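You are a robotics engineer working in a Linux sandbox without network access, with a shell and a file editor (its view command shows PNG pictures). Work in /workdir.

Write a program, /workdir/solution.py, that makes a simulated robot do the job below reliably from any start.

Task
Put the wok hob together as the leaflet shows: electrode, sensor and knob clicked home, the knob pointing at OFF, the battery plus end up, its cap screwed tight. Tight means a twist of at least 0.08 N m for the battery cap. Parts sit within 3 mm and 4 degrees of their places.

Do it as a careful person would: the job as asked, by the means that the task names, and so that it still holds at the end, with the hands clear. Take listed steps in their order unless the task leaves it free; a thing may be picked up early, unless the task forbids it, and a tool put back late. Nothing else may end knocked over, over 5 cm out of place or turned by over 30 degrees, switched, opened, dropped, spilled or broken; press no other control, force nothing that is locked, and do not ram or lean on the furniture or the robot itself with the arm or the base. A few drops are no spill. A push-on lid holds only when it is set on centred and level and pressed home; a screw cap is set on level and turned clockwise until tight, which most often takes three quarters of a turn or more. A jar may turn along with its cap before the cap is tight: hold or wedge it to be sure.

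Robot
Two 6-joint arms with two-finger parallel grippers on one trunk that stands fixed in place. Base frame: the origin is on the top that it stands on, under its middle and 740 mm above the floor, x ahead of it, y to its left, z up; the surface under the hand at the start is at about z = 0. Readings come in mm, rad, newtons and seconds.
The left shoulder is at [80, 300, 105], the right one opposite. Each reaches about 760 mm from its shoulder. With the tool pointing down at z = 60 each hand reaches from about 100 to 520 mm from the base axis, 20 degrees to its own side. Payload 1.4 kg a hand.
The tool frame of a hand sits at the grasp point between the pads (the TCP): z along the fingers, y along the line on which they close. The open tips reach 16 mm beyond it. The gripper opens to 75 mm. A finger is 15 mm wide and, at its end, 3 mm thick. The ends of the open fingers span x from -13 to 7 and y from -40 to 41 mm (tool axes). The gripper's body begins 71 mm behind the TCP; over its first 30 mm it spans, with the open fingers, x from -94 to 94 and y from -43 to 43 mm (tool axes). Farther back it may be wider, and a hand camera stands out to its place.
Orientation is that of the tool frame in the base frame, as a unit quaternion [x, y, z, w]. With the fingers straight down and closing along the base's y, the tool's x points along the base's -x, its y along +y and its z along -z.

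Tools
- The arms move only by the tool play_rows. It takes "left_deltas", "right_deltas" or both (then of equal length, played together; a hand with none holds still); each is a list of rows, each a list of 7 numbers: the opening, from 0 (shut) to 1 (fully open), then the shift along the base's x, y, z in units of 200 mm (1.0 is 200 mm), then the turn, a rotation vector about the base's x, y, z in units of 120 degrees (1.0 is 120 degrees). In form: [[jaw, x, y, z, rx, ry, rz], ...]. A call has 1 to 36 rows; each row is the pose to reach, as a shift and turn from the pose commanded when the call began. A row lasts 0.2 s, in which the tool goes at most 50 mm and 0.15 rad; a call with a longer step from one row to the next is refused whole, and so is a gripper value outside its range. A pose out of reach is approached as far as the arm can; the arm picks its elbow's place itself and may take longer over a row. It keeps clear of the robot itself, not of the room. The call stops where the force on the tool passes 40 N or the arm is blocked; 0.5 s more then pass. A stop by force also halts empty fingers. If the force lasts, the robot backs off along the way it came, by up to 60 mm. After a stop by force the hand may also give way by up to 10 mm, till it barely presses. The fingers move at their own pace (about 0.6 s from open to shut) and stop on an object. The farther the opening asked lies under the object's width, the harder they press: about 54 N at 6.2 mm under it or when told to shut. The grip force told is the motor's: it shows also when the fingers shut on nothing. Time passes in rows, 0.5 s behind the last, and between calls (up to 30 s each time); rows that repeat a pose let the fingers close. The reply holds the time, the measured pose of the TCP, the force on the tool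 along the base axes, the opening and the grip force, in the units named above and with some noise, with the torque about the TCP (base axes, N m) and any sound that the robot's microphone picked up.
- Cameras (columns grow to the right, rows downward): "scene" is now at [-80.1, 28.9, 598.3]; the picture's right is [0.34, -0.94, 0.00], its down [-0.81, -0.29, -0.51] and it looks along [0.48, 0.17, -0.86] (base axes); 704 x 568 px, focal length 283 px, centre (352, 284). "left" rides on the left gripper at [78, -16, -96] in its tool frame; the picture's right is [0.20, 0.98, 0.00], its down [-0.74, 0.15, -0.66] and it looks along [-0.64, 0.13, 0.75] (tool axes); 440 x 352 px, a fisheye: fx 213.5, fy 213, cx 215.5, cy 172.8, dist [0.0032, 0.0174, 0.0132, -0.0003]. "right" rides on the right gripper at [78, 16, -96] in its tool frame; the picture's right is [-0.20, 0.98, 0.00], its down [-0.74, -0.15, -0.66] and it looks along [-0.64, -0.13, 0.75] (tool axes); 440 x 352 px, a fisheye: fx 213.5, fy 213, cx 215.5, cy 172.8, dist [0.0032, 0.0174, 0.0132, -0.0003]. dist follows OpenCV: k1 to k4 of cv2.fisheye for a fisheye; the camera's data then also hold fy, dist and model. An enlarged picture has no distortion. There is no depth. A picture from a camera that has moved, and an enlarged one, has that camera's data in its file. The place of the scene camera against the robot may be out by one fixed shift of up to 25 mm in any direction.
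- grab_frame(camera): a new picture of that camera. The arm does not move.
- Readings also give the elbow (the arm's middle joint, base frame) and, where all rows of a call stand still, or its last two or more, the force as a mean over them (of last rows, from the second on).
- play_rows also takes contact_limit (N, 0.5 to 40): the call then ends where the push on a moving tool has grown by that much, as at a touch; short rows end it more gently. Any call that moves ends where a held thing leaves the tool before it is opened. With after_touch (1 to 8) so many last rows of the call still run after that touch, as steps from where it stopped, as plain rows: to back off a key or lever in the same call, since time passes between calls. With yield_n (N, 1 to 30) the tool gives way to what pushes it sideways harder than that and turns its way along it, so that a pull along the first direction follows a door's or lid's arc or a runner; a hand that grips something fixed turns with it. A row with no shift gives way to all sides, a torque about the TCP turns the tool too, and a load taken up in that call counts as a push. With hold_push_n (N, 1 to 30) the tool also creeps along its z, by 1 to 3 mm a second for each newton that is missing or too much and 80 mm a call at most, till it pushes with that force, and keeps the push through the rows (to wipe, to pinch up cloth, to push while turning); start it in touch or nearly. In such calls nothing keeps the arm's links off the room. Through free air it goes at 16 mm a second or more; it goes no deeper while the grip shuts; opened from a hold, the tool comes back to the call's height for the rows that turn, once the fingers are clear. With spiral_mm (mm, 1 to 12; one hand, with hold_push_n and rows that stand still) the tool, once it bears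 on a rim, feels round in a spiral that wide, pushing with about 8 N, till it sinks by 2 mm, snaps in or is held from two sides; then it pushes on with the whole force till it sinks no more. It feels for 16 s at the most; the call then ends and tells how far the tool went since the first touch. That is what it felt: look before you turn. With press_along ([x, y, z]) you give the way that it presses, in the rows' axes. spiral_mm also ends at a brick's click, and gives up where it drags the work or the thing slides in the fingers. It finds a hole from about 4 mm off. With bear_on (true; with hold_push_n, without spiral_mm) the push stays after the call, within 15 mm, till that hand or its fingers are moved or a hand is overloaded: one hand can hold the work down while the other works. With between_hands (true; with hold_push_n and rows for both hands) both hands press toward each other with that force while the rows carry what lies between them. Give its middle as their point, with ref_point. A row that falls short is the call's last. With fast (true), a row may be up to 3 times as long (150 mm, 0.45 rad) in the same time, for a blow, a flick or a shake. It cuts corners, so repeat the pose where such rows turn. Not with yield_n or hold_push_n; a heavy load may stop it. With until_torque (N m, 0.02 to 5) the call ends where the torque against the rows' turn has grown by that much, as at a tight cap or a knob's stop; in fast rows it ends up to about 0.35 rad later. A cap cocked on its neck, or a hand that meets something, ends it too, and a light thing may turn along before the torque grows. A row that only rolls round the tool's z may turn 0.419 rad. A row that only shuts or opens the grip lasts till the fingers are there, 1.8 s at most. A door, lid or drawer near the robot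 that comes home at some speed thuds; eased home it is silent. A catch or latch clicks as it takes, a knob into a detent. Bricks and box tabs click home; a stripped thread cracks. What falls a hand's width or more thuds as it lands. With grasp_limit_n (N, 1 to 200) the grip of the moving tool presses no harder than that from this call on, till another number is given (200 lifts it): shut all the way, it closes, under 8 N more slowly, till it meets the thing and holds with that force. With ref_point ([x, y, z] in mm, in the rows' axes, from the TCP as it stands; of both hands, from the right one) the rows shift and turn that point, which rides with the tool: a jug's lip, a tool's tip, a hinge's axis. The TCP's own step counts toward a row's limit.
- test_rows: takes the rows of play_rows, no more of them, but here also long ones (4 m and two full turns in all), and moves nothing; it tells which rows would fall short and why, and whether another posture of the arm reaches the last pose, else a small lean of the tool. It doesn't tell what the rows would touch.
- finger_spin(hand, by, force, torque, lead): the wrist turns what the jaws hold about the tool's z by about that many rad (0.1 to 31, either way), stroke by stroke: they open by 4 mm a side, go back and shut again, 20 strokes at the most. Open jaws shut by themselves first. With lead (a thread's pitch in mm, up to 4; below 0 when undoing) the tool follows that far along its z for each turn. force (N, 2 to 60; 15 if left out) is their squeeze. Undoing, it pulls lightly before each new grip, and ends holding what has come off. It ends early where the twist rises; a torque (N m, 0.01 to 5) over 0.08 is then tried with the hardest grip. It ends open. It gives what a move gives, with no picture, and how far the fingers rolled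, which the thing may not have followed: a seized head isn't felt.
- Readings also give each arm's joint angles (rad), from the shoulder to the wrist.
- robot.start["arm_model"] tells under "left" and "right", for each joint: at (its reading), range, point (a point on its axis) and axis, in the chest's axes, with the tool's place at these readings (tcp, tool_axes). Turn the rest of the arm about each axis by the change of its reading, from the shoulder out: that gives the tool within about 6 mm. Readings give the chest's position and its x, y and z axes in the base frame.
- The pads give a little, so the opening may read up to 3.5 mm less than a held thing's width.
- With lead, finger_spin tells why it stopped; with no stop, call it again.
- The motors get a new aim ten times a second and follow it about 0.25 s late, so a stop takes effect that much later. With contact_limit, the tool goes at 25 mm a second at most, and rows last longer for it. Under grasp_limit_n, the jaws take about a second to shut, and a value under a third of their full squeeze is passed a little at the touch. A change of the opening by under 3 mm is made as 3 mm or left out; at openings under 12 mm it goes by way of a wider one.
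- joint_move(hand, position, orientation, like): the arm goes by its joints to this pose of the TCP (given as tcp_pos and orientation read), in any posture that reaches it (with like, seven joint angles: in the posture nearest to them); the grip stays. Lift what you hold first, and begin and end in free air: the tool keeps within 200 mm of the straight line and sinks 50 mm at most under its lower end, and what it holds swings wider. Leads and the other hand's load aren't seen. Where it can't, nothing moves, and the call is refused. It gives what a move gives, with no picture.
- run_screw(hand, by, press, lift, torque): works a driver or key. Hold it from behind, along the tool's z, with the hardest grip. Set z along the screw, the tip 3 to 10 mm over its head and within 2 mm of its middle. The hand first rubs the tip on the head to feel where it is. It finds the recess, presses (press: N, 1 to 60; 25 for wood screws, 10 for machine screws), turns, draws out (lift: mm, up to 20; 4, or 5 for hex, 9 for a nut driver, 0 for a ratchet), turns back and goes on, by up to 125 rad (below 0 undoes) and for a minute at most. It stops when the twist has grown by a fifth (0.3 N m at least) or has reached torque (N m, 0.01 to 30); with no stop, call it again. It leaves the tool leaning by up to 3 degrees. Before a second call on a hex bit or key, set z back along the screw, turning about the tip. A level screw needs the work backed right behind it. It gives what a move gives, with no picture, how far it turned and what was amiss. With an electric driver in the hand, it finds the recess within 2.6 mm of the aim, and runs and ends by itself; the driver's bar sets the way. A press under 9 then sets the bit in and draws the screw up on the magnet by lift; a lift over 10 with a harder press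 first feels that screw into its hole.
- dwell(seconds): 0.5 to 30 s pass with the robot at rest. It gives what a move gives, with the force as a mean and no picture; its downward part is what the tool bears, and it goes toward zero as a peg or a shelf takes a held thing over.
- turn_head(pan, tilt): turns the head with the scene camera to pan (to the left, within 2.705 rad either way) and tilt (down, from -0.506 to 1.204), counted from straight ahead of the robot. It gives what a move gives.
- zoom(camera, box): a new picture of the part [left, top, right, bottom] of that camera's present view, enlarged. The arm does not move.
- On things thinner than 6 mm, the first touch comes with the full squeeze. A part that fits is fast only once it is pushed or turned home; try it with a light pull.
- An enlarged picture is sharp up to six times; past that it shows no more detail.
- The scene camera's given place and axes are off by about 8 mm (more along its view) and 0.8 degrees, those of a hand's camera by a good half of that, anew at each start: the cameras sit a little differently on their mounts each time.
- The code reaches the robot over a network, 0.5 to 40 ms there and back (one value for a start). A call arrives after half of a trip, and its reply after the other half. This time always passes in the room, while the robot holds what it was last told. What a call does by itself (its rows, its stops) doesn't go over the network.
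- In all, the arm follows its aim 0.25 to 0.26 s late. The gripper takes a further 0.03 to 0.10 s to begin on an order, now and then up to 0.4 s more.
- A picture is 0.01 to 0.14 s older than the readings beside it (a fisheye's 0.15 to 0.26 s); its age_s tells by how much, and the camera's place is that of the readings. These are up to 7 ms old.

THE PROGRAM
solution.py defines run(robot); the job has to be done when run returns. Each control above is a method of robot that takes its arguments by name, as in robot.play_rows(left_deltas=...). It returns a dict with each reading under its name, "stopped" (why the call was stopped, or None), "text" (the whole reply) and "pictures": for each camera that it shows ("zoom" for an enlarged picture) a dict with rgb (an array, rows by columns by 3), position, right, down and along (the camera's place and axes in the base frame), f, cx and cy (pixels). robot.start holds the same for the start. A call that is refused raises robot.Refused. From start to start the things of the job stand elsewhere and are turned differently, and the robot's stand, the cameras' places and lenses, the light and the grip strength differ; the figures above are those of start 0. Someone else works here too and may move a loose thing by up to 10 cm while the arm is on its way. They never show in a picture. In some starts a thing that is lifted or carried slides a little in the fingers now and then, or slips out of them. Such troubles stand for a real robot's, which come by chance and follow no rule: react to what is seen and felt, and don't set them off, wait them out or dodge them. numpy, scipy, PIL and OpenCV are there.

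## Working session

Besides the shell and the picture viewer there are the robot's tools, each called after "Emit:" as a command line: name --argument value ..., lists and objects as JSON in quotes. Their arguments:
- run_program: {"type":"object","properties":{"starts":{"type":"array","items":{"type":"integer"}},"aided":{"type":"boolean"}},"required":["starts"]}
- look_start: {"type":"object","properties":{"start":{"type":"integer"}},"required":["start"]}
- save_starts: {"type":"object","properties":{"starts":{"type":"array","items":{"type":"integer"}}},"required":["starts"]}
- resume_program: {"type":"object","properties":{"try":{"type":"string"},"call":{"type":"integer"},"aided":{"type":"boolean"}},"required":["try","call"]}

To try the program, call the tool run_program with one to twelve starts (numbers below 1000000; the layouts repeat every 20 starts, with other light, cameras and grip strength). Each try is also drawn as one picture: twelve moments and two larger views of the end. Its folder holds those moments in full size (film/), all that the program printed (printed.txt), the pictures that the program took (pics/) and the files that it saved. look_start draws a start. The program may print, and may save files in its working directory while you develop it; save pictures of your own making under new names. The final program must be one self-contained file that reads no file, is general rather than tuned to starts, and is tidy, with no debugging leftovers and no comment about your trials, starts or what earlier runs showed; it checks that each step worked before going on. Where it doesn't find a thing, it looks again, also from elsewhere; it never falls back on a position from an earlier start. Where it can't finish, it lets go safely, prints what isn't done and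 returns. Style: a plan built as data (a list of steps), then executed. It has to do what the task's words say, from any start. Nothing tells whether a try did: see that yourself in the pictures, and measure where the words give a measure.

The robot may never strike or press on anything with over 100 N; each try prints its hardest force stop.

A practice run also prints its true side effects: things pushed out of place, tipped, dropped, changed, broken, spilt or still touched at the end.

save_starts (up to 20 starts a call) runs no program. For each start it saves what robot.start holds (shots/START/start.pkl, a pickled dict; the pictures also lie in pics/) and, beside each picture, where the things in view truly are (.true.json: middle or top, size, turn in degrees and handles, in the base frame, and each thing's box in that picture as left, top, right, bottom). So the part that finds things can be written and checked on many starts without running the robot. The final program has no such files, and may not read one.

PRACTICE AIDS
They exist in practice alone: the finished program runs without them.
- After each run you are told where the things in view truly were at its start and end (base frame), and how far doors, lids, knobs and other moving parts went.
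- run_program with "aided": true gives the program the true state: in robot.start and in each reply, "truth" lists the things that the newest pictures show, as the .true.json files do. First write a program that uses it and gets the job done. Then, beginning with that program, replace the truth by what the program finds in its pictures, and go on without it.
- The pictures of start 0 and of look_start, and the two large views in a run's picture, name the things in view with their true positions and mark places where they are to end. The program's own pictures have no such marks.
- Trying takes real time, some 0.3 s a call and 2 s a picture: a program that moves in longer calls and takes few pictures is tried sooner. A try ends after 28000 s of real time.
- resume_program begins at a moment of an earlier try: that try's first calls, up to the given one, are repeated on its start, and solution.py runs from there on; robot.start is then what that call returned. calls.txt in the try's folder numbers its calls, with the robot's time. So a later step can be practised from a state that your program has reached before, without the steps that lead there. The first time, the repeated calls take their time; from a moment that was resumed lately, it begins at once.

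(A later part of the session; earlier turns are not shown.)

```bash
cd /workdir; cat src/e_cell.py; cat dev/lib.py dev/re2.py dev/pl.py
```

```text
# ---------------------------------------------------------------- the work cell: moving about and looking

class Link:
    """Passes calls to the robot and keeps its latest readings."""

    def __init__(self, robot):
        self.robot, self.reading, self.heard = robot, robot.start, []

    def call(self, name, **arguments):
        try:
            reply = getattr(self.robot, name)(**arguments)
        except self.robot.Refused as refusal:
            raise Trouble(f'{name} was refused: {refusal}') from None
        if 'left_tcp_pos' in reply:
            self.reading = reply
        self.heard += re.findall('snap|click|pop', ' '.join(re.findall('heard.*', reply['text'])))
        return reply


PARKED = np.array([-0.25, -0.6, 1.75, 0.6, np.pi / 2, 0])
POSTURE_NOISE = np.diag(np.repeat([0.35, 0.08 * DEG], 3) ** 2)


class Router:
    """Finds an arm's way through free air to a goal, as corners in joint angles. Away from its ends it has to widen."""

    def __init__(self, cell, arm, goal, opening):
        self.cell, self.arm, self.opening, self.ends = cell, arm, opening, np.array([arm.q, goal])
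        self.points = arm.hand_points(opening, False)
        if arm.load is not None:
            self.points = np.vstack([self.points, apply(arm.load.in_hand, arm.load.points)])
        self.end_room, self.end_places = self.room(self.ends), self.places(self.ends)

    def room(self, q):
        return np.minimum(*self.cell.room(self.arm, q, self.points, opening=self.opening))

    def places(self, q):
        return place(self.arm.frames(q)[6], self.points[::20])

    def clear(self, way, widening, at_ends=np.inf):
        for a, b in zip(way, way[1:]):
            q = np.linspace(a, b, int(np.abs(b - a) @ [550, 550, 450, 250, 200, 130] / 25) + 2)
            away = norm(self.places(q)[:, None] - self.end_places, axis=-1).min(-1)
            needed = (np.minimum(self.end_room, at_ends) - 3 + widening * away).min(1)
            if not (self.room(q) > np.minimum(needed, 22)).all():
                return False
        return True

    @staticmethod
    def length(way):
        return sum(np.abs(b - a) @ [1.3, 1.3, 1.1, 1, 1, 0.8] for a, b in zip(way, way[1:]))

    def above(self, q, widening):
        """The ways, of one corner or none, on which the hand can rise from the posture q."""
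        arm, T = self.arm, self.arm.frames(q)[6]
        outward = unit((T[:3, 3] - apply(arm.base(), arm.foot)) * [1, 1, 0])
        found = [arm.joints(moved(T, Z * up + outward * out, np.cross(outward, Z) * lean * DEG)) for up, out, lean in (
            (40, 0, 0), (40, 0, 10), (50, -40, 0), (60, 40, 15), (90, 0, 0), (90, 0, 20), (160, 0, 10), (160, 0, 35))]
        return [[]] + [[r] for r in found if arm.slack(r) > 0.02 and self.clear([q, r], widening)]

    def plain(self, widening):
        """The straight way, or else the shortest one that goes up, over and down."""
        start, goal = self.ends
        if self.clear(self.ends, widening):
            return [goal]
        pairs = list(itertools.product(self.above(start, widening), self.above(goal, widening)))
        half = (start + goal) / 2
        middles = [[np.array([half[0], lift, elbow, 1.0, np.pi / 2, half[5]])]
                   for lift, elbow in ((0.0, 1.4), (-0.4, 1.8), (-0.2, 1.3))]
        middles += [[np.array([q[0], -0.2, 1.4, 1.0, np.pi / 2, q[5]]) for q in self.ends]]
        for group in ([[]], middles):
            for way in sorted(([start, *a, *m, *b, goal] for a, b in pairs for m in group), key=self.length)[:50]:
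                if self.clear(way, widening):
                    return way[1:]
        return None

    def explore(self, *margins):
        """A way found by growing trees of random steps from both ends till they see each other."""
        random, trees = np.random.default_rng(len(self.cell.setbacks)), [[[q]] for q in self.ends]
        anchors = np.array([*self.ends, *([q[0], -0.2, 1.3, 0.9, np.pi / 2, q[5]] for q in self.ends)])
        for side in (0, 1) * 300:
            aim = random.dirichlet([0.4] * 4) @ anchors + random.normal(0, 0.25, 6)
            twig = min(trees[side], key=lambda way: self.length([way[-1], aim]))
            q = twig[-1] + unit(aim - twig[-1]) * random.uniform(0.05, 0.5)
            if self.arm.slack(q) > 0.02 and self.clear([twig[-1], q], *margins):
                trees[side].append(twig + [q])
                out, back = (min(tree, key=lambda way: self.length([way[-1], q])) for tree in trees)
                if self.clear([out[-1], back[-1]], *margins):
                    return self.shortened(out + back[::-1], margins)
        return None

    def shortened(self, way, margins):
        if len(way) == 1:
            return []
        farthest = next((i for i in range(len(way) - 1, 1, -1) if self.clear([way[0], way[i]], *margins)), 1)
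        return [way[farthest]] + self.shortened(way[farthest:], margins)


class Cell:
    """The two arms, the three cameras and what stands between them."""

    def __init__(self, robot):
        self.link = Link(robot)
        self.arms = {hand: Arm(self.link, hand, robot.start) for hand in ('left', 'right')}
        self.lenses = {name: View(picture, name) for name, picture in robot.start['pictures'].items()}
        self.parts = {part.name: part for part in make_parts()}
        self.wood = {name: np.zeros((0, 3)) for name in self.lenses}
        self.hob = WORLD
        self.setbacks = []      # tool poses at which something went wrong

    def other(self, arm):
        return next(a for a in self.arms.values() if a is not arm)

    def fixtures(self):
        return [(BOARD, WORLD), (HOB, self.hob)]

    def pieces(self, but=()):
        return [(p.solids, p.T) for p in self.parts.values() if p.T is not None and p not in but]

    def things(self, but=()):
        return self.fixtures() + self.pieces(but)

    def feet(self):
        """What the robot stands on: the arms' plates and the foot of the head's mast."""
        return [([box((-38, 38), (-102, 102), (0, 20), 'black', pose(p=arm.foot)), tube(0, 62, 0, 20, 'black', (20, 0))],
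                 arm.base()) for arm in self.arms.values()]

    def setbacks_near(self, tools):
        return sum(norm((tools - bad)[:, :3] * [35, 35, 35, 1], axis=(1, 2)) < 25 for bad in self.setbacks)

    @property
    def middle_line(self):
        return self.arms['left'].base()[1, 3]

    # ------------------------------------------------------------ free moves

    def room(self, arm, q, points, things=None, enough=30.0, opening=FULL_OPENING, other_q=None):
        """The free room at the postures q: from the arm and points of its hand to the things, and to the robot itself.

        The latter is taken both as the arms truly stand and as they are read, since the robot's guard goes by that."""
        frames, other = arm.frames(q), self.other(arm)
        balls, hand = arm.balls(frames)[:, 3:], place(frames[6], points)
        things = things or self.things([arm.load]) + [(KEEP_CLEAR, WORLD)]
        other_q = other.q if other_q is None else other_q
        return (np.minimum(np.minimum(distance(things, hand, enough), hand[..., 2]).min(1),
                           (np.minimum(distance(things, balls, enough + 50), balls[..., 2]) - arm.radii[3:]).min(1)),
                np.minimum(self.elbow_room(arm, opening, frames, other.frames(other_q), arm.base()),
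                           self.elbow_room(arm, opening, arm.chain(q), other.chain(other_q), np.eye(4))))

    def elbow_room(self, arm, opening, frames, theirs, base):
        """How far an arm is from itself, from the other arm and from the head's mast, given the links' frames."""
        def apart(a, a_size, b, b_size):
            square = (a * a).sum(-1)[..., :, None] + (b * b).sum(-1)[..., None, :] - 2 * a @ np.swapaxes(b, -1, -2)
            return (np.sqrt(np.abs(square)) - np.reshape(a_size, (-1, 1)) - b_size).min((-1, -2))

        other, points = self.other(arm), arm.hand_points(opening, False)
        mast = apply(base, np.linspace((20, 0, 20), (-120, 0, 560), 12))
        fixed = np.vstack([other.balls(theirs), mast, apply(theirs[6], other.hand_points(other.opening, False)[::4])])
        sizes = np.r_[other.radii + 6, [50] * len(mast), [15] * (len(fixed) - len(mast) - len(other.radii))] + 12
        padding = np.where(points[:, 0] < 10, np.clip(8 - points[:, 2] / 5, 0, 24), 28)
        balls, hand = arm.balls(frames), place(frames[6], points)
        return np.min([apart(hand, 0, fixed, sizes), apart(balls[:, 3:], arm.radii[3:], fixed, sizes),
                       apart(hand, padding, balls[:, :9], arm.radii[:9]), apart(hand, 0, balls[:, 9:13], arm.radii[9:13]),
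                       apart(balls[:, 15:], arm.radii[15:] + 20, balls[:, :7], arm.radii[:7])], 0)

    def route(self, arm, goal, opening):
        """Corners of a clear way to the joint angles goal, or None."""
        router = Router(self, arm, goal, opening)
        return router.plain(0.15) or router.plain(0.03) or router.explore(0.05, 13) or router.explore(0.02, 7)

    def travel(self, arm, goal, opening=None):
        """Takes the arm through free air to the joint angles goal."""
        way = self.route(arm, goal, max(arm.opening, opening or 0))
        if way is None:
            raise Trouble(f'the {arm.hand} arm has no clear way')
        if opening is not None:
            arm.jaw = opening
        arm.reset()
        arm.follow([q + arm.give(q) for q in way], pace=1.0 if arm.load is None else 0.8, rest=2)

    def park(self, arm):
        for _ in range(3):
            if np.abs(arm.q - PARKED).max() < 0.1:
                return
            if self.route(arm, PARKED, arm.opening):
                break
            arm.steer(raised(arm.tool, 25))
        self.travel(arm, PARKED)

    # ------------------------------------------------------------ pictures

    def camera_pose(self, camera):
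        return self.lenses[camera].T if camera == 'scene' else self.arms[camera].tool @ self.arms[camera].mount()

    def camera_doubt(self, camera):
        if camera == 'scene':
            return POSTURE_NOISE / 4
        arm = self.arms[camera]
        J = arm.camera_slopes(arm.q)[1]
        return 4 * (J @ arm.spread @ J.T + POSTURE_NOISE)

    def look(self, camera, points=None, margin=0.0):
        """A picture, enlarged around the points and margin mm more if any are given. None if they are out of view."""
        lens = self.lenses[camera]
        lens.T = self.camera_pose(camera)
        if points is None:
            picture = self.link.call('grab_frame', camera=camera)['pictures'][camera]
        else:
            points = np.reshape(points, (-1, 3))
            pixels = lens.pixels(points)
            if not lens.shows(pixels).any():
                return None
            low, high = np.maximum(pixels.min(0), 0), np.minimum(pixels.max(0), lens.size)
            shape = lens.size / lens.size[0] if camera == 'scene' else np.ones(2)
            extra = 2 * margin * lens.focal[0] / norm(points.mean(0) - lens.T[:3, 3])
            widest = lens.size[0] if camera == 'scene' else 250
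            size = shape * np.clip(((high - low + extra) / shape).max(), lens.size[0] / 6, widest)
            low = np.clip((low + high - size) / 2, 0, lens.size - size)
            picture = self.link.call('zoom', camera=camera, box=np.r_[low, low + size].tolist())['pictures']['zoom']
        view = View(picture, camera)
        view.T, view.trim = lens.T, self.arms[camera].trim if camera in self.arms else np.eye(4)
        view.robot = [thing for arm in self.arms.values() for thing in arm.bulk()]
        return view

    def sample_wood(self, views):
        """Notes the colour of the board, against which a camera's other colours are judged."""
        for view in views:
            pixels = grid((0, 0), view.size, (30, 30)).reshape(-1, 2)
            on_board = cast(self.fixtures() + view.robot, view.T[:3, 3], view.rays(pixels))[1] == 0
            colours = sample(view.smooth, pixels[None])[0][on_board & view.shows(pixels)]
            self.wood[view.camera] = np.vstack([self.wood[view.camera], colours])

    def landmarks(self, views, T, solids=HOB + BOARD):
        """Sights of the hob for views of one camera whose pose is T, nudged by the first six unknowns."""
        def blockers(view):
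            return lambda x: [(s, inv(T @ nudge(x)) @ P) for s, P in self.pieces()] + [
                (s, inv(view.T) @ P) for s, P in view.robot]

        return [Sight(view, solids, lambda x: inv(T @ nudge(x)), blockers(view)) for view in views]

    def find_camera(self, views, doubt):
        """Fits the pose of a camera to the hob in its views, searching as widely as the doubt asks."""
        T, wide = views[0].T, views[0]
        start = np.zeros(6)
        off = np.sqrt(np.trace(doubt[3:, 3:]) + np.trace(doubt[:3, :3]) / norm(T[:3, 3] - 72 * Z) ** 2)
        if off * wide.focal[0] > 4:
            tries = []
            for roll in (0, -3 * DEG, 3 * DEG) if off > 2 * DEG else (0,):
                sight, = self.landmarks([wide], T @ pose(rot(Z * roll)))
                trace = Trace(wide, HOB, sight.place(start), sight.blockers(start))
                if len(trace.at) < 30:
                    continue
                middle = trace.at.mean(0)
                for shift in trace.slides(min(2.5 * off, 0.25) * wide.focal[0], 2):
                    turn = T[:3, :3].T @ swing(wide.rays(middle + shift), wide.rays(middle)) + Z * roll
                    tries.append(fit_edges(self.landmarks([wide], T), doubt, np.r_[0, 0, 0, turn], (14, 8, 4)))
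            if tries:
                start = max(tries, key=lambda fit: fit.share).x
        return fit_edges(self.landmarks(views, T), doubt, start, (8, 4, 3))

    def take_bearings(self, arm, views):
        """Learns the arm's errors from views of the hob that its camera has just taken."""
        q, doubt = arm.q, self.camera_doubt(arm.hand)
        fit = self.find_camera(views, doubt)
        note('bearings', arm.hand, fit.share, fit.counts, fit.x[:3], fit.x[3:] / DEG)  # dev
        if fit.share < 0.6 or sum(fit.counts) < 80:
            return False
        known = np.linalg.inv(fit.spread)
        alone = np.linalg.inv(known - 0.999 * np.linalg.inv(doubt))
        arm.fixes.append((q, views[0].T @ nudge(alone @ known @ fit.x), np.linalg.inv(alone + POSTURE_NOISE)))
        arm.learn()
        for view in views:
            view.T = view.T @ nudge(fit.x)
        self.sample_wood(views)
        return True

    # ------------------------------------------------------------ getting to know the place

    def raise_arms(self):
        """Lifts both hands from where they start and swings them out of the head camera's view."""
        for arm in self.arms.values():
            up = arm.ideal_joints(moved(arm.aim, (-10, 0, 150), -32 * DEG * Y))
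            arm.follow([up, PARKED])

    def find_hob(self):
        """Finds the hob with the head camera, which fixes the world frame and that camera's true pose in it."""
        for pan in (0.15, 0.6, -0.35):
            self.link.call('turn_head', pan=pan, tilt=1.0)
            view = self.lenses['scene'] = View(self.link.call('grab_frame', camera='scene')['pictures']['scene'], 'scene')
            view.robot, tries = [], []
            doubt = np.diag(np.repeat([25, 1.5 * DEG], 3) ** 2)
            for y, yaw in itertools.product(range(-150, 400, 130), (0, -8 * DEG, 8 * DEG)):
                hob = pose(rot(Z * yaw), (370, y, 0))
                trace = Trace(view, HOB, inv(view.told) @ hob, spacing=3)
                if len(trace.at) > 50:
                    at = view.pixels(apply(hob, 72 * Z)) + trace.slides(0.11 * view.focal[0])[0]
                    hob[:2, 3] = view.on_level(at, 72)[:2]
                    T = inv(hob) @ view.told
                    fit = fit_edges(self.landmarks([view], T, HOB), doubt, reaches=(10, 6, 3, 3))
                    tries.append((fit.share, T @ nudge(fit.x)))
            for _, view.T in sorted(tries, key=lambda t: -t[0])[:3]:
                views = [self.look('scene', HOB[0].corners, 15)]
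                if views[0] is None:
                    continue
                views[0].robot = []
                fit = self.find_camera(views, doubt / 9)
                note('hob', fit.share, [round(t[0], 2) for t in tries])  # dev
                if fit.share < 0.75:
                    continue
                view.T = views[0].T = view.T @ nudge(fit.x)
                stand = view.T @ inv(view.told)
                R = rot(Z * heading(stand[:3, 0]))
                for arm in self.arms.values():
                    arm.stand = pose(R, (view.T[:3, 3] - R @ view.told[:3, 3]) * [1, 1, 0])
                views += [self.look('scene', [(x, y, 0) for x in (-170, 170) for y in ys])
                          for ys in ((100, 420), (-420, -100))]
                fit = fit_edges(self.landmarks([v for v in views if v], view.T), doubt / 25, reaches=(6, 4, 3))
                view.T = view.T @ nudge(fit.x)
                self.sample_wood(v for v in views if v)
                note('scene', fit.borne / (fit.counts + .1), fit.x[:3], fit.x[3:] / DEG, inv(arm.stand)[:3, 3])  # dev
                return
        raise Trouble('the hob is not in sight')

    def viewpoints(self, arm, target, distances, heights, lowest):
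        """Joint angles at which the hand's camera sees the target above its fingertips, with the hand in free air."""
        poses = []
        for far, height, side, roll in itertools.product(distances, heights, range(0, 360, 20), range(0, 360, 30)):
            R = rot(Z * side * DEG) @ rot(Y * (90 + height) * DEG) @ rot(Z * roll * DEG)
            poses.append(pose(R @ rot(-20 * DEG * X), target - far * R[:, 2]))
        q = arm.joints(np.array(poses) @ inv(arm.mount()))
        q = q[arm.slack(q) > 0.1]
        frames, points = arm.frames(q), arm.hand_points(FULL_OPENING, False)
        free = np.minimum(*self.room(arm, q, points, enough=45)) > 40
        return q[free & (place(frames[6], points)[..., 2].min(1) > lowest) & (frames[6][:, 2, 2] < -0.3)]

    def calibrate(self, arm):
        """Shows the hob to the hand's camera from the postures that tell most about the arm's errors."""
        options = self.viewpoints(arm, np.array([0, 0, 72.0]), (230, 290, 360), (30, 45, 60, 75), 150)
        noise = 4 * POSTURE_NOISE
        for _ in range(20):
            poses, J = arm.camera_slopes(options)
            gain = np.linalg.slogdet(J @ arm.spread @ np.swapaxes(J, 1, 2) + noise)[1]
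            if not arm.fixes:
                gain = poses[:, 2, 3] / 30
            best = np.argmax(gain - 0.8 * norm(options - arm.q, axis=1))
            q, options = options[best], np.delete(options, best, 0)
            if self.route(arm, q, FULL_OPENING) is None:
                continue
            self.travel(arm, q)
            views = [self.look(arm.hand), self.look(arm.hand, HOB[0].corners)]
            self.take_bearings(arm, [v for v in views if v])
            if len(arm.fixes) >= 7:
                note('errors', arm.errors[:3], arm.errors[3:18] / DEG, arm.errors[18:21], arm.errors[21:] / DEG)  # dev
                return
        raise Trouble(f'the {arm.hand} camera does not make out the hob')


import glob,os,pickle,time
for _f in sorted(glob.glob('/workdir/src/[a-y]_*.py')): exec(compile(open(_f).read(),_f,'exec'))
from mont import mont
np.set_printoptions(precision=2,suppress=True,linewidth=200)
def load(pat): return pickle.load(open(sorted(glob.glob(f'/workdir/runs/{pat}/log.pkl'))[-1],'rb'))
def overlay(view,things,up=1,crop=None,blockers=(),col=(0,255,0)):
    im=cv2.resize(view.rgb.astype(np.uint8),None,fx=up,fy=up,interpolation=cv2.INTER_CUBIC)
    C=inv(view.T); al=[(s,C@T) for s,T in list(things)+list(blockers)]
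    for s,T in things:
        t=Trace(view,s,C@T,al,spacing=4)
        if not len(t.at): continue
        ok=t.support()
        for (u,v),o in zip((t.at+.5)*up-.5,ok):
            u,v=int(round(u)),int(round(v)); im[v:v+1+(up>1),u:u+1+(up>1)]=col if o else (255,0,255)
    if crop is not None: im=im[int(crop[1]*up):int(crop[3]*up),int(crop[0]*up):int(crop[2]*up)]
    return im
def getview(L,i):
    d=L['views'][i]; p=dict(d['pic']); p['rgb']=cv2.imdecode(p['rgb'],1); v=View(p,d['cam']); v.T=d['T'].copy(); v.trim=d.get('trim',np.eye(4)); v.d=d; v.id=i; return v
def img(L,i): return cv2.imdecode(L['views'][i]['pic']['rgb'],1)
def upright(v,im=None):
    im=v.rgb.astype(np.uint8) if im is None else im
    c=v.T[:3,3]+150*v.rays(v.size/2); d=v.pixels(c+Z)-v.pixels(c); a=np.degrees(np.arctan2(d[0],-d[1])); h,w=im.shape[:2]
    return cv2.warpAffine(im,cv2.getRotationMatrix2D((w/2,h/2),a,1),(w,h))
def ortho(v,o,ex,ey,xr,yr,s=5,step=10):
    xs=np.arange(xr[0],xr[1],1/s); ys=np.arange(yr[1],yr[0],-1/s)
    P=o+xs[None,:,None]*ex+ys[:,None,None]*ey
    im=sample(v.rgb,v.pixels(P)); im=(255*(im/255)**.7).astype(np.uint8); g=im.copy()
    for x in range(int(np.ceil(xr[0]/step))*step,xr[1],step): cv2.line(g,(int((x-xr[0])*s),0),(int((x-xr[0])*s),9999),(0,255,255),1)
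    for y in range(int(np.ceil(yr[0]/step))*step,yr[1],step): cv2.line(g,(0,int((yr[1]-y)*s)),(9999,int((yr[1]-y)*s)),(0,255,255),1)
    im=cv2.addWeighted(im,.75,g,.25,0)
    for x in range(int(np.ceil(xr[0]/step))*step,xr[1],step): cv2.putText(im,str(x),(int((x-xr[0])*s)+1,10),0,.33,(255,255,0))
    for y in range(int(np.ceil(yr[0]/step))*step,yr[1],step): cv2.putText(im,str(y),(0,int((yr[1]-y)*s)-1),0,.33,(255,255,0))
    return im
_P={}
def parts():
    if not _P: _P.update({p.name:p for p in make_parts()})
    return _P
def show(L,ids,size=400,cols=4,gamma=.7,over=True,up=True):
    ims=[]
    for i in ids:
        v=getview(L,i); th=[]
        if 'fit' in v.d and over: v.T=v.d['fitT']; th=[(parts()[v.d['fit'][0]].solids,v.d['fit'][1]),(HOB,WORLD)]
        im=overlay(v,th); im=(255*(im/255)**gamma).astype(np.uint8)
        if v.camera!='scene' and up and v.bend is None: im=upright(v,im)
        if v.camera=='scene': im=im[:,68:636]
        im=cv2.resize(im,(size,size*im.shape[0]//im.shape[1]),interpolation=cv2.INTER_AREA); cv2.putText(im,str(i),(2,14),0,.5,(255,255,0)); ims.append(im)
    mont(ims,cols=cols)
class Fake: pass
def cell_at(L,i):
    """cell as it was at view i"""
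    r=Fake(); r.start=L['start']; c=Cell(r); d=L['views'][i]
    c.link.reading=[x['r'] for x in L['calls'][:d['call']] if 'left_tcp_pos' in x['r']][-1]
    for h,a in c.arms.items():
        a.errors,a.stand=d['arms'][h]['errors'],d['arms'][h]['stand']; a.trim=d['arms'][h]['tool']@inv(a.tool)
    st=[S for n,S in L.get('states',{}).items() if n<=d['call']]
    if st:
        S=st[-1]; c.wood=S['wood']; c.lenses['scene'].T=S['scene']
        for h,a in c.arms.items(): a.spread=S['arms'][h]['spread']
        for k,(T,ls,se) in S['parts'].items(): c.parts[k].seated=se
    for k,T in d['parts'].items(): c.parts[k].T=T
    return c
def view_at(L,c,i):
    v=getview(L,i); v.robot=[t for a in c.arms.values() for t in a.bulk()]; _LOG['views']=L['views']; return v
# replay the first survey of a log
from lib import *
import sys,lib
def replay(L,i):
    c=cell_at(L,i); it=iter(range(i,9999)); c.look=lambda *a,**k:view_at(L,c,next(it))
    if not len(c.wood['scene']): c.wood=list(L['states'].values())[0]['wood']
    return c
def first_survey(L):
    v=[int(re.search(r' v(\d+)',s)[1]) for s in L['notes'] if 'errors' in s][-1]; return v
if __name__=='__main__':
  for run in sys.argv[1:]:
    run,*at=run.split(':'); L=load(run); lib.note=lambda *a:None
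    if at: c=replay(L,int(at[0])); s=Survey(c,'scene',np.array([-207,-154,70.]),190)
    else: c=replay(L,first_survey(L)); s=Survey(c,'scene')
    t=time.time(); s.find([p for p in c.parts.values() if p.T is None],FAIR_FIT); txt=f'{run[4:]} {time.time()-t:.0f}s'
    ref=list(L['states'].values())[0]['parts']
    for n,p in c.parts.items():
        if p.T is None: txt+=f' {n}:None'; continue
        if not at and ref[n][0] is not None and (norm(p.centre-apply(ref[n][0],p.middle))>2 or p.T[:3,2]@ref[n][0][:3,2]<.99): txt+=f' {n}:DIFF{p.centre}{p.T[:3,2]}'
        if p.height<3*p.radius and not p.reversible:
            T=p.T; px=s.view.pixels(p.centre); p.T=None; txt+=f' {n[:7]} '+'/'.join(f'{s.identify(p,px,[A])[0]:.2f}' for A in p.attitudes()[0]); p.T=T
    print(txt,flush=True)
from lib import *
import sys,lib
for run in sys.argv[2:]:
    L=load(run)
    for name in sys.argv[1].split(','):
        s=[s for s in L['notes'] if f'] {name} cost' in s]
        if not s: continue
        i=int(re.search(r' v(\d+)',s[0])[1]); c=cell_at(L,i-1); p=c.parts[name]; st=[x for x in PLAN if x.part==name][0]
        if p.T is None: continue
        out=[]; lib.note=lambda *a: out.append(f'{a[2]:.2f} {a[3]}')
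        plan_carry(c,p,st.stop(c)); print(run[4:],s[0].split('] ',1)[1],'->',out[-1])
```

```bash
cd /workdir; grep -n "ring cover\|TROUBLE\|GONE" runs/026_start84/notes.txt | cut -c1-220; tail -30 runs/026_start84/notes.txt | cut -c1-220; cat runs/026_start84/printed.txt | tail; cat src/g_look.py src/b_shapes.py; ls runs/026_start84 runs/026_start84/film
```

```text
21:[116s c66 v46] found ring cover 0 1.11 [ -35.58 -338.49   19.29] 0.21 true None
234:[667s c401 v145] ring cover cost 1.88 [('L', 30, 20.8, 1.1, '')]
235:[675s c405 v147] measure ring cover [145, 146] 0.85 [107.  77.] [124.8  84.4] x [-0.14  0.06  0.13] [ 0.09 -0.01  0.  ] cam [ 0.34 -0.36  0.11]
236:[676s c405 v147] measure ring cover [145, 146] 0.53 [74. 57.] [144.4  96. ] x [-0.01  0.05 -0.21] [-0.04 -0.13  0.  ] cam [ 0.42 -0.27  0.08]
241:[684s c411 v149] measure ring cover [147, 148] 0.86 [106.  68.] [116.8  76.8] x [-1.21 -0.64 -0.34] [-0.22  0.15  0.  ] cam [-0.38 -1.14 -0.39]
244:[694s c417 v151] measure ring cover [149, 150] 0.84 [ 98. 104.] [113.2 119. ] x [ 0.32  0.4  -1.41] [-0.04 -0.01 -0.  ] cam [ 0.83  0.04 -0.52]
247:[704s c429 v153] measure ring cover [151, 152] 0.91 [111. 109.] [115.4 118.8] x [-0.47 -0.12  0.96] [ 0.09 -0.07 -0.  ] cam [ 0.44 -0.32 -0.02]
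259:[730s c445 v155] measure ring cover [153, 154] 0.92 [109. 117.] [116.4 120. ] x [-2.94  0.2   0.05] [-0.08  0.05 -0.  ] cam [ 0.22 -0.87  0.09]
260:[731s c445 v155] measure ring cover [153, 154] 0.66 [ 91. 100.] [136.2 143.2] x [ 0.01 -0.   -0.18] [-0.   -0.12  0.  ] cam [ 0.23 -0.78  0.09]
261:[731s c445 v155] PUT ring cover [2.95 0.05 0.1  0.  ] None
264:[734s c448 v158] ring cover cost 1.67 [('L', 23, 20.8, 1.2, '')]
265:[738s c451 v160] measure ring cover [158, 159] 0.90 [112.  67.] [115.8  75.8] x [-0.   -0.04  0.06] [ 0.01  0.01 -0.  ] cam [ 0.77  0.03 -0.21]
266:[738s c451 v160] measure ring cover [158, 159] 0.62 [96. 50.] [141.4  87.4] x [ 0.03 -0.01 -0.12] [-0.01 -0.23  0.  ] cam [ 0.73  0.15 -0.26]
273:[754s c466 v162] measure ring cover [160, 161] 0.13 [17. 10.] [125.4  75.2] x [-0.05 -0.12  0.32] [-1.24  1.39 -0.03] cam [ 0.53  0.04 -0.67]
274:[755s c466 v162] measure ring cover [160, 161] 0.14 [14. 14.] [124.4  62.8] x [-0.68  0.12  0.9 ] [-0.14 -0.12 -0.  ] cam [ 0.73 -0.13 -0.48]
275:[755s c466 v162] measure ring cover [160, 161] 0.16 [21. 12.] [124.   76.2] x [-0.   -0.31  0.25] [-0.12 -0.58  0.02] cam [ 0.68  0.12 -0.56]
276:[755s c466 v162] PUT ring cover False None
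277:[755s c466 v162] TROUBLE the left arm was halted: stopped in row 6 (left hand): the held thing left the tool; the commanded pose is now the measured one
280:[973s c614 v276] TROUBLE the ring cover is not to be found
283:[1178s c762 v390] TROUBLE the ring cover is not to be found
[721s c438 v153]   F 3 [-2.54  1.36  0.12  0.15  0.68  0.61] [-0.4, 0.3, 1.8] [0.11, 0.11, 0.06]
[728s c443 v153] settle 0 [-0.06  0.92 -0.97] [0.59 0.6  0.03]
[730s c445 v155] measure ring cover [153, 154] 0.92 [109. 117.] [116.4 120. ] x [-2.94  0.2   0.05] [-0.08  0.05 -0.  ] cam [ 0.22 -0.87  0.09]
[731s c445 v155] measure ring cover [153, 154] 0.66 [ 91. 100.] [136.2 143.2] x [ 0.01 -0.   -0.18] [-0.   -0.12  0.  ] cam [ 0.23 -0.78  0.09]
[731s c445 v155] PUT ring cover [2.95 0.05 0.1  0.  ] None
[731s c445 v155] STATE
[732s c446 v156] HOB 0.98 [ 0.01 -0.01  0.   -0.   -0.    0.01]
[734s c448 v158] ring cover cost 1.67 [('L', 23, 20.8, 1.2, '')]
[738s c451 v160] measure ring cover [158, 159] 0.90 [112.  67.] [115.8  75.8] x [-0.   -0.04  0.06] [ 0.01  0.01 -0.  ] cam [ 0.77  0.03 -0.21]
[738s c451 v160] measure ring cover [158, 159] 0.62 [96. 50.] [141.4  87.4] x [ 0.03 -0.01 -0.12] [-0.01 -0.23  0.  ] cam [ 0.73  0.15 -0.26]
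[738s c451 v160] true None [ 32.31   0.15 112.82]
[740s c454 v160] settle 2 [ 0.5  -0.32  0.37] [0.04 0.13 0.  ]
[742s c456 v160] settle 1 [-0.43 -0.22 -0.34] [ 0.12  0.   -0.04]
[745s c457 v160] grip 20.50 60.40 [-0.7, 0.8, -0.3]
[749s c458 v160]    > play_rows stopped in row 6 (left hand): the held thing left the tool; the commanded pose is now the measured one ['stopped in row 6 (left hand): the held thing left the tool; the commanded pose is n
[753s c464 v160] settle 0 [ 0.79 -0.53  0.28] [ 0.16  0.12 -0.05]
[754s c466 v162] measure ring cover [160, 161] 0.13 [17. 10.] [125.4  75.2] x [-0.05 -0.12  0.32] [-1.24  1.39 -0.03] cam [ 0.53  0.04 -0.67]
[755s c466 v162] measure ring cover [160, 161] 0.14 [14. 14.] [124.4  62.8] x [-0.68  0.12  0.9 ] [-0.14 -0.12 -0.  ] cam [ 0.73 -0.13 -0.48]
[755s c466 v162] measure ring cover [160, 161] 0.16 [21. 12.] [124.   76.2] x [-0.   -0.31  0.25] [-0.12 -0.58  0.02] cam [ 0.68  0.12 -0.56]
[755s c466 v162] PUT ring cover False None
[755s c466 v162] TROUBLE the left arm was halted: stopped in row 6 (left hand): the held thing left the tool; the commanded pose is now the measured one
[755s c466 v162] STATE
[757s c467 v163] HOB 0.96 [ 0.   -0.02  0.   -0.   -0.    0.01]
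[973s c614 v276] TROUBLE the ring cover is not to be found
[973s c614 v276] STATE
[976s c615 v277] HOB 0.96 [ 0.   -0.01  0.   -0.   -0.    0.01]
[1178s c762 v390] TROUBLE the ring cover is not to be found
[1178s c762 v390] STATE
[1181s c763 v391] HOB 0.97 [ 0.   -0.01  0.   -0.   -0.    0.01]
[1183s c765 v393] wall in calls 1010.57 cpu 106.17
ring cover: the left arm was halted: stopped in row 6 (left hand): the held thing left the tool; the commanded pose is now the measured one
ring cover: the ring cover is not to be found
ring cover: the ring cover is not to be found
Not done: ring cover, crown, crown cover, collar, battery, knob, battery cap, wok stand
# ---------------------------------------------------------------- measuring parts

@dataclass
class Finding:
    """Where a part is, how well the pictures bear that out, and the cameras' poses that go with it."""
    T: np.ndarray
    share: float
    evidence: float
    cameras: dict


def measure(cell, part, views, T, doubt, reach=3.0):
    """Fits a part, about T give or take doubt (mm, degrees), together with the cameras, to the views."""
    cameras = {view.camera: view for view in views}
    names = list(cameras)
    prior = block_diag(np.diag((np.array(doubt) * np.repeat([1, DEG], 3)) ** 2), *map(cell.camera_doubt, names))
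    about = pose(p=apply(T, part.middle))
    fixed = cell.things([p for p in cell.parts.values() if p is part or not p.seated])
    loose = cell.pieces([p for p in cell.parts.values() if p is part or p.seated])

    def at(x):
        return about @ nudge(x) @ inv(about) @ T

    def eye(view, x):
        return inv(view.trim) @ view.T @ nudge(x[6 + 6 * names.index(view.camera):])

    def sight(view, solids, where, weight):
        def blockers(x):
            C = inv(eye(view, x))
            return [(s, C @ P) for s, P in fixed + loose + [(part.solids, at(x))] if s is not solids] + [
                (s, inv(view.T) @ P) for s, P in view.robot]

        return Sight(view, solids, lambda x: inv(eye(view, x)) @ where(x), blockers, weight,
                     view.focal[0] / norm(about[:3, 3] - view.T[:3, 3]))

    sights = [sight(view, part.solids, at, 1.0) for view in views]
    sights += [sight(view, solids, lambda x, P=P: P, 0.5) for view in views for solids, P in fixed]
    start = np.concatenate([np.zeros(6)] + [gap(WORLD, inv(v.T) @ v.trim @ v.T) for v in cameras.values()])
    fit = fit_edges(sights, prior, start, np.geomspace(reach, 0.3, 3 + int(np.log2(reach))))
    borne, count, evidence = (values[:len(views)].sum() for values in (fit.borne, fit.counts, fit.evidence))
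    found = Finding(at(fit.x), borne / (count + 8), evidence, {view.camera: eye(view, fit.x) for view in views})
    note('measure', part.name, [v.id for v in views], found.share, fit.borne[:len(views)], fit.counts[:len(views)], 'x', fit.x[:3], fit.x[3:6] / DEG, 'cam', fit.x[6:9])  # dev
    for v in views:  # dev
        if found.share > _LOG['views'][v.id].get('share', -1): _LOG['views'][v.id].update(share=found.share, fitT=found.cameras[v.camera], fit=(part.name, found.T))  # dev
    return found


SURE_SHARE, LEAST_SHARE = 0.75, 0.52


def observe(cell, arm, part, guesses, doubt, also=(), least=LEAST_SHARE):
    """Measures a part with the hand's and the head's camera, beginning with each guess till one fits; None if none does.

    The pictures take in the points also, and the hob where it is near enough to steer by.
    The arm is told how far its camera turned out to be from where it was read."""
    points = np.vstack([apply(guesses[0], part.hull), *also])
    views = [cell.look(arm.hand, points, 8), cell.look('scene', points, 15)]
    if part.reach < 40 and distance([(HOB, cell.hob)], points, 60).min() < 60:
        views.append(cell.look(arm.hand, points, 200))
    views = [view for view in views if view]

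    def starts():
        yield from guesses
        for T, view in itertools.product(guesses, views):
            C, middle = inv(view.T), apply(T, part.middle)
            trace = Trace(view, part.solids, C @ T, [(s, C @ P) for s, P in view.robot + cell.things([part])])
            far = norm(middle - view.T[:3, 3])
            for shift in trace.slides(9 * view.focal[0] / far) if len(trace.at) > 30 else ():
                shift = view.T[:3, 3] + far * view.rays(view.pixels(middle) + shift) - middle
                if norm(shift) > 0.7:
                    yield moved(T, shift)

    best = Finding(None, 0.0, 0.0, {})
    for T in starts() if views else ():
        best = max(best, measure(cell, part, views, T, doubt), key=lambda found: found.share)
        if best.share > SURE_SHARE:
            break
    if best.share < least:
        return None
    if part.pivot and not part.fast and arm.load is None:
        over = measure(cell, part, views, best.T @ pose(rot(X * np.pi), 2 * part.pivot * Z), (2, 2, 2, 4, 4, 4))
        best = over if over.evidence > best.evidence + 20 else best
    if arm.hand in best.cameras:
        arm.trim = best.cameras[arm.hand] @ inv(cell.camera_pose(arm.hand)) @ arm.trim
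    return best.T


def confirmed(cell, part):
    """Whether a close look of the head camera shows the part where it is thought to be."""
    view = cell.look('scene', apply(part.T, part.hull), 15)
    return view is None or measure(cell, part, [view], part.T, (0.7, 0.7, 0.3, 1, 1, 1.5), 2).share > LEAST_SHARE


# ---------------------------------------------------------------- the hob, its parts and the gripper
# The world frame is the hob's: on the table under the middle of the case, x toward its back, y to the left.

WORLD = np.eye(4)
BURNER, SPINDLE, WELL = (35.25, 0), (-100, -75), (-100, 75)
WHITE_SOCKET, BRASS_SOCKET = (-10.8, 44.05), (-10.8, -44.05)


def tube(inner, outer, low, high, paint, at=(0, 0), bevel=0.0):
    top = [(outer, high - bevel), (outer - bevel, high)] if bevel else [(outer, high)]
    top += [(inner + bevel, high), (inner, high - bevel)] if bevel and inner else [(inner, high)]
    return Lathe([(inner, low), (outer, low), *top], paint, at)


def ring(inner, outer, high, paint, bevel=0.6):
    top = tube(inner, outer, 0, high, paint, bevel=bevel).outline[2:]
    return Lathe([(inner, 0), (outer - bevel, 0), (outer, bevel), *top], paint)


HOB = [box((-138, 138), (-125, 125), (26.2, 72), 'cream'),
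       tube(0, 83.2, 72, 78, 'steel', BURNER, 3.2),
       tube(15.4, 23, 78, 92, 'steel', BURNER, 0.6),
       tube(3.7, 8, 78, 88, 'white', WHITE_SOCKET, 0.6),
       tube(4.7, 8, 78, 88, 'brass', BRASS_SOCKET, 0.6),
       tube(0, 4, 72, 94, 'brass', SPINDLE, 1),
       tube(7.7, 10.75, 72, 83, 'black', WELL, 0.6)]
BOARD = [box((-154.7, 155), (-400, 400), (0, 11.7), 'wood'), box((-143, -107), (-385, -235), (12, 26), 'wood')]
UNDER_BOARD = [box((-154.7, 155), (-400, 400), (-60, 12), None)]
HOLDER_HOLES = ((-125, -255, 17), (-125, -310, 17), (-125, -365, 12))
KEEP_CLEAR = [box((225, 600), (-900, 900), (0, 290), None), box((340, 600), (-1200, 1200), (0, 900), None),
              box((-150, 170), (-640, -400), (0, 82), None), box((-110, 130), (-620, -415), (0, 120), None),
              box((-115, 170), (455, 640), (0, 45), None), box((-250, 400), (630, 1100), (0, 90), None)]

ELECTRODE = [Lathe([(0, 0), (2.5, 0), (3.5, 1), (3.5, 9), (6.2, 9), (6.2, 25), (4, 29), (0, 29)], 'white'),
             tube(0, 1.2, 29, 35, 'steel', bevel=0.7)]
SENSOR = [Lathe([(0, 0), (3.5, 0), (4.5, 1), (4.5, 9), (6.5, 9), (6.5, 22), (0, 22)], 'brass'),
          Lathe([(0, 22), (3, 22), (3, 31), (1, 37), (0, 37)], 'copper')]
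BURNER_HEAD = [Lathe([(0, 0), (13.5, 0), (15, 1.5), (15, 13.3), (48, 13.3), (48, 18.3), (34.2, 18.3), (34.2, 20.3),
                      (32, 22.5), (0, 22.5)], 'steel'), tube(10.4, 16, 22.5, 39.8, 'steel')]
FLAME_RING = [ring(35, 48.1, 14.1, 'brass')]
RING_COVER = [Lathe([(30, 0), (33.5, 0), (34.4, 0.9), (34.4, 6.8), (50, 6.8), (50, 13.9), (49.6, 14.4), (30.5, 14.4),
                     (30, 13.9)], 'black')]
CROWN = [Lathe([(0, 0), (8.5, 0), (10, 1.5), (10, 10), (19, 10), (19, 21.4), (18.4, 22), (13, 22), (12.4, 21.4),
                (12.4, 13.7), (0, 13.7)], 'brass')]
CROWN_COVER = [Lathe([(0, 0), (10.5, 0), (12, 1.5), (12, 7), (21, 7), (21, 14), (17, 16), (0, 16)], 'black')]
COLLAR = [ring(4.5, 24, 8.9, 'red')]
BATTERY = [tube(0, 7, 0, 37, 'green'), tube(6.9, 7, 37, 49.3, 'copper'), tube(0, 6.9, 37, 49.3, 'green'),
           tube(0, 2.7, 49.3, 50.5, 'steel')]
KNOB = [Lathe([(0, 0), (18.4, 0), (19, 0.6), (19, 11.7), (16, 15.1), (0, 15.1)], 'black'),
        rounded_box((-16.5, 16.5), (-5.55, 5.55), (8, 26.7), 'black', 2.15),
        box((0, 15.15), (-2.6, 2.6), (22, 26.95), 'white')]
CAP = [Lathe([(11.2, 0), (14.4, 0), (15.1, 0.7), (15.1, 21.8), (11.2, 21.8)], 'black'),
       tube(0, 15, 21.8, 25.1, 'black', bevel=1)]
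WOK_STAND = [tube(85, 93, 0, 13.5, 'black')] + [
    box(radii, (-3.15, 3.15), heights, 'black', pose(rot(Z * angle * DEG)))
    for angle in (45, 135, 225, 315) for radii, heights in (((86, 93.4), (13.5, 61.8)), ((40.2, 93.4), (61.8, 73.7)))]

# A finger's cross-sections along the tool's z: z, span in x, span in y from the pad outward.
FINGER_SECTIONS = ((15.7, (-6.5, 5), (0, 2)), (-15, (-34, 5), (0, 6.5)), (-30, (-50, 5), (1, 13)),
                   (-53, (-90, 5), (3, 23.5)), (-68, (-92, 5), (3, 23.5)))
FINGER = [Block([(x, y, z) for z, xs, ys in pair for x in xs for y in ys], 'black')
          for pair in zip(FINGER_SECTIONS, FINGER_SECTIONS[1:])]
PALM = [box((-94, 7), (-48, 48), (-97, -66), 'black'), tube(0, 31, -195, -97, 'black', (-44, 0))]
CAMERA_CASE = box((-14, 14), (-14, 14), (-29, -1), 'black')
PAD = np.array([-0.5, 0, 10.0])     # the middle of a fingertip's pad in the tool's frame
FULL_OPENING = 75.0


def finger_poses(opening):
    return pose(p=Y * opening / 2), pose(np.diag([1, -1, 1]), -Y * opening / 2)


runs/026_start84:
calls.txt
film
film.png
log.pkl
notes.txt
pics
printed.txt
solution.py

runs/026_start84/film:
00_0s.png
01_23s.png
02_69s.png
03_103s.png
04_128s.png
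05_199s.png
06_247s.png
07_343s.png
08_423s.png
09_533s.png
10_741s.png
11_781s.png
```

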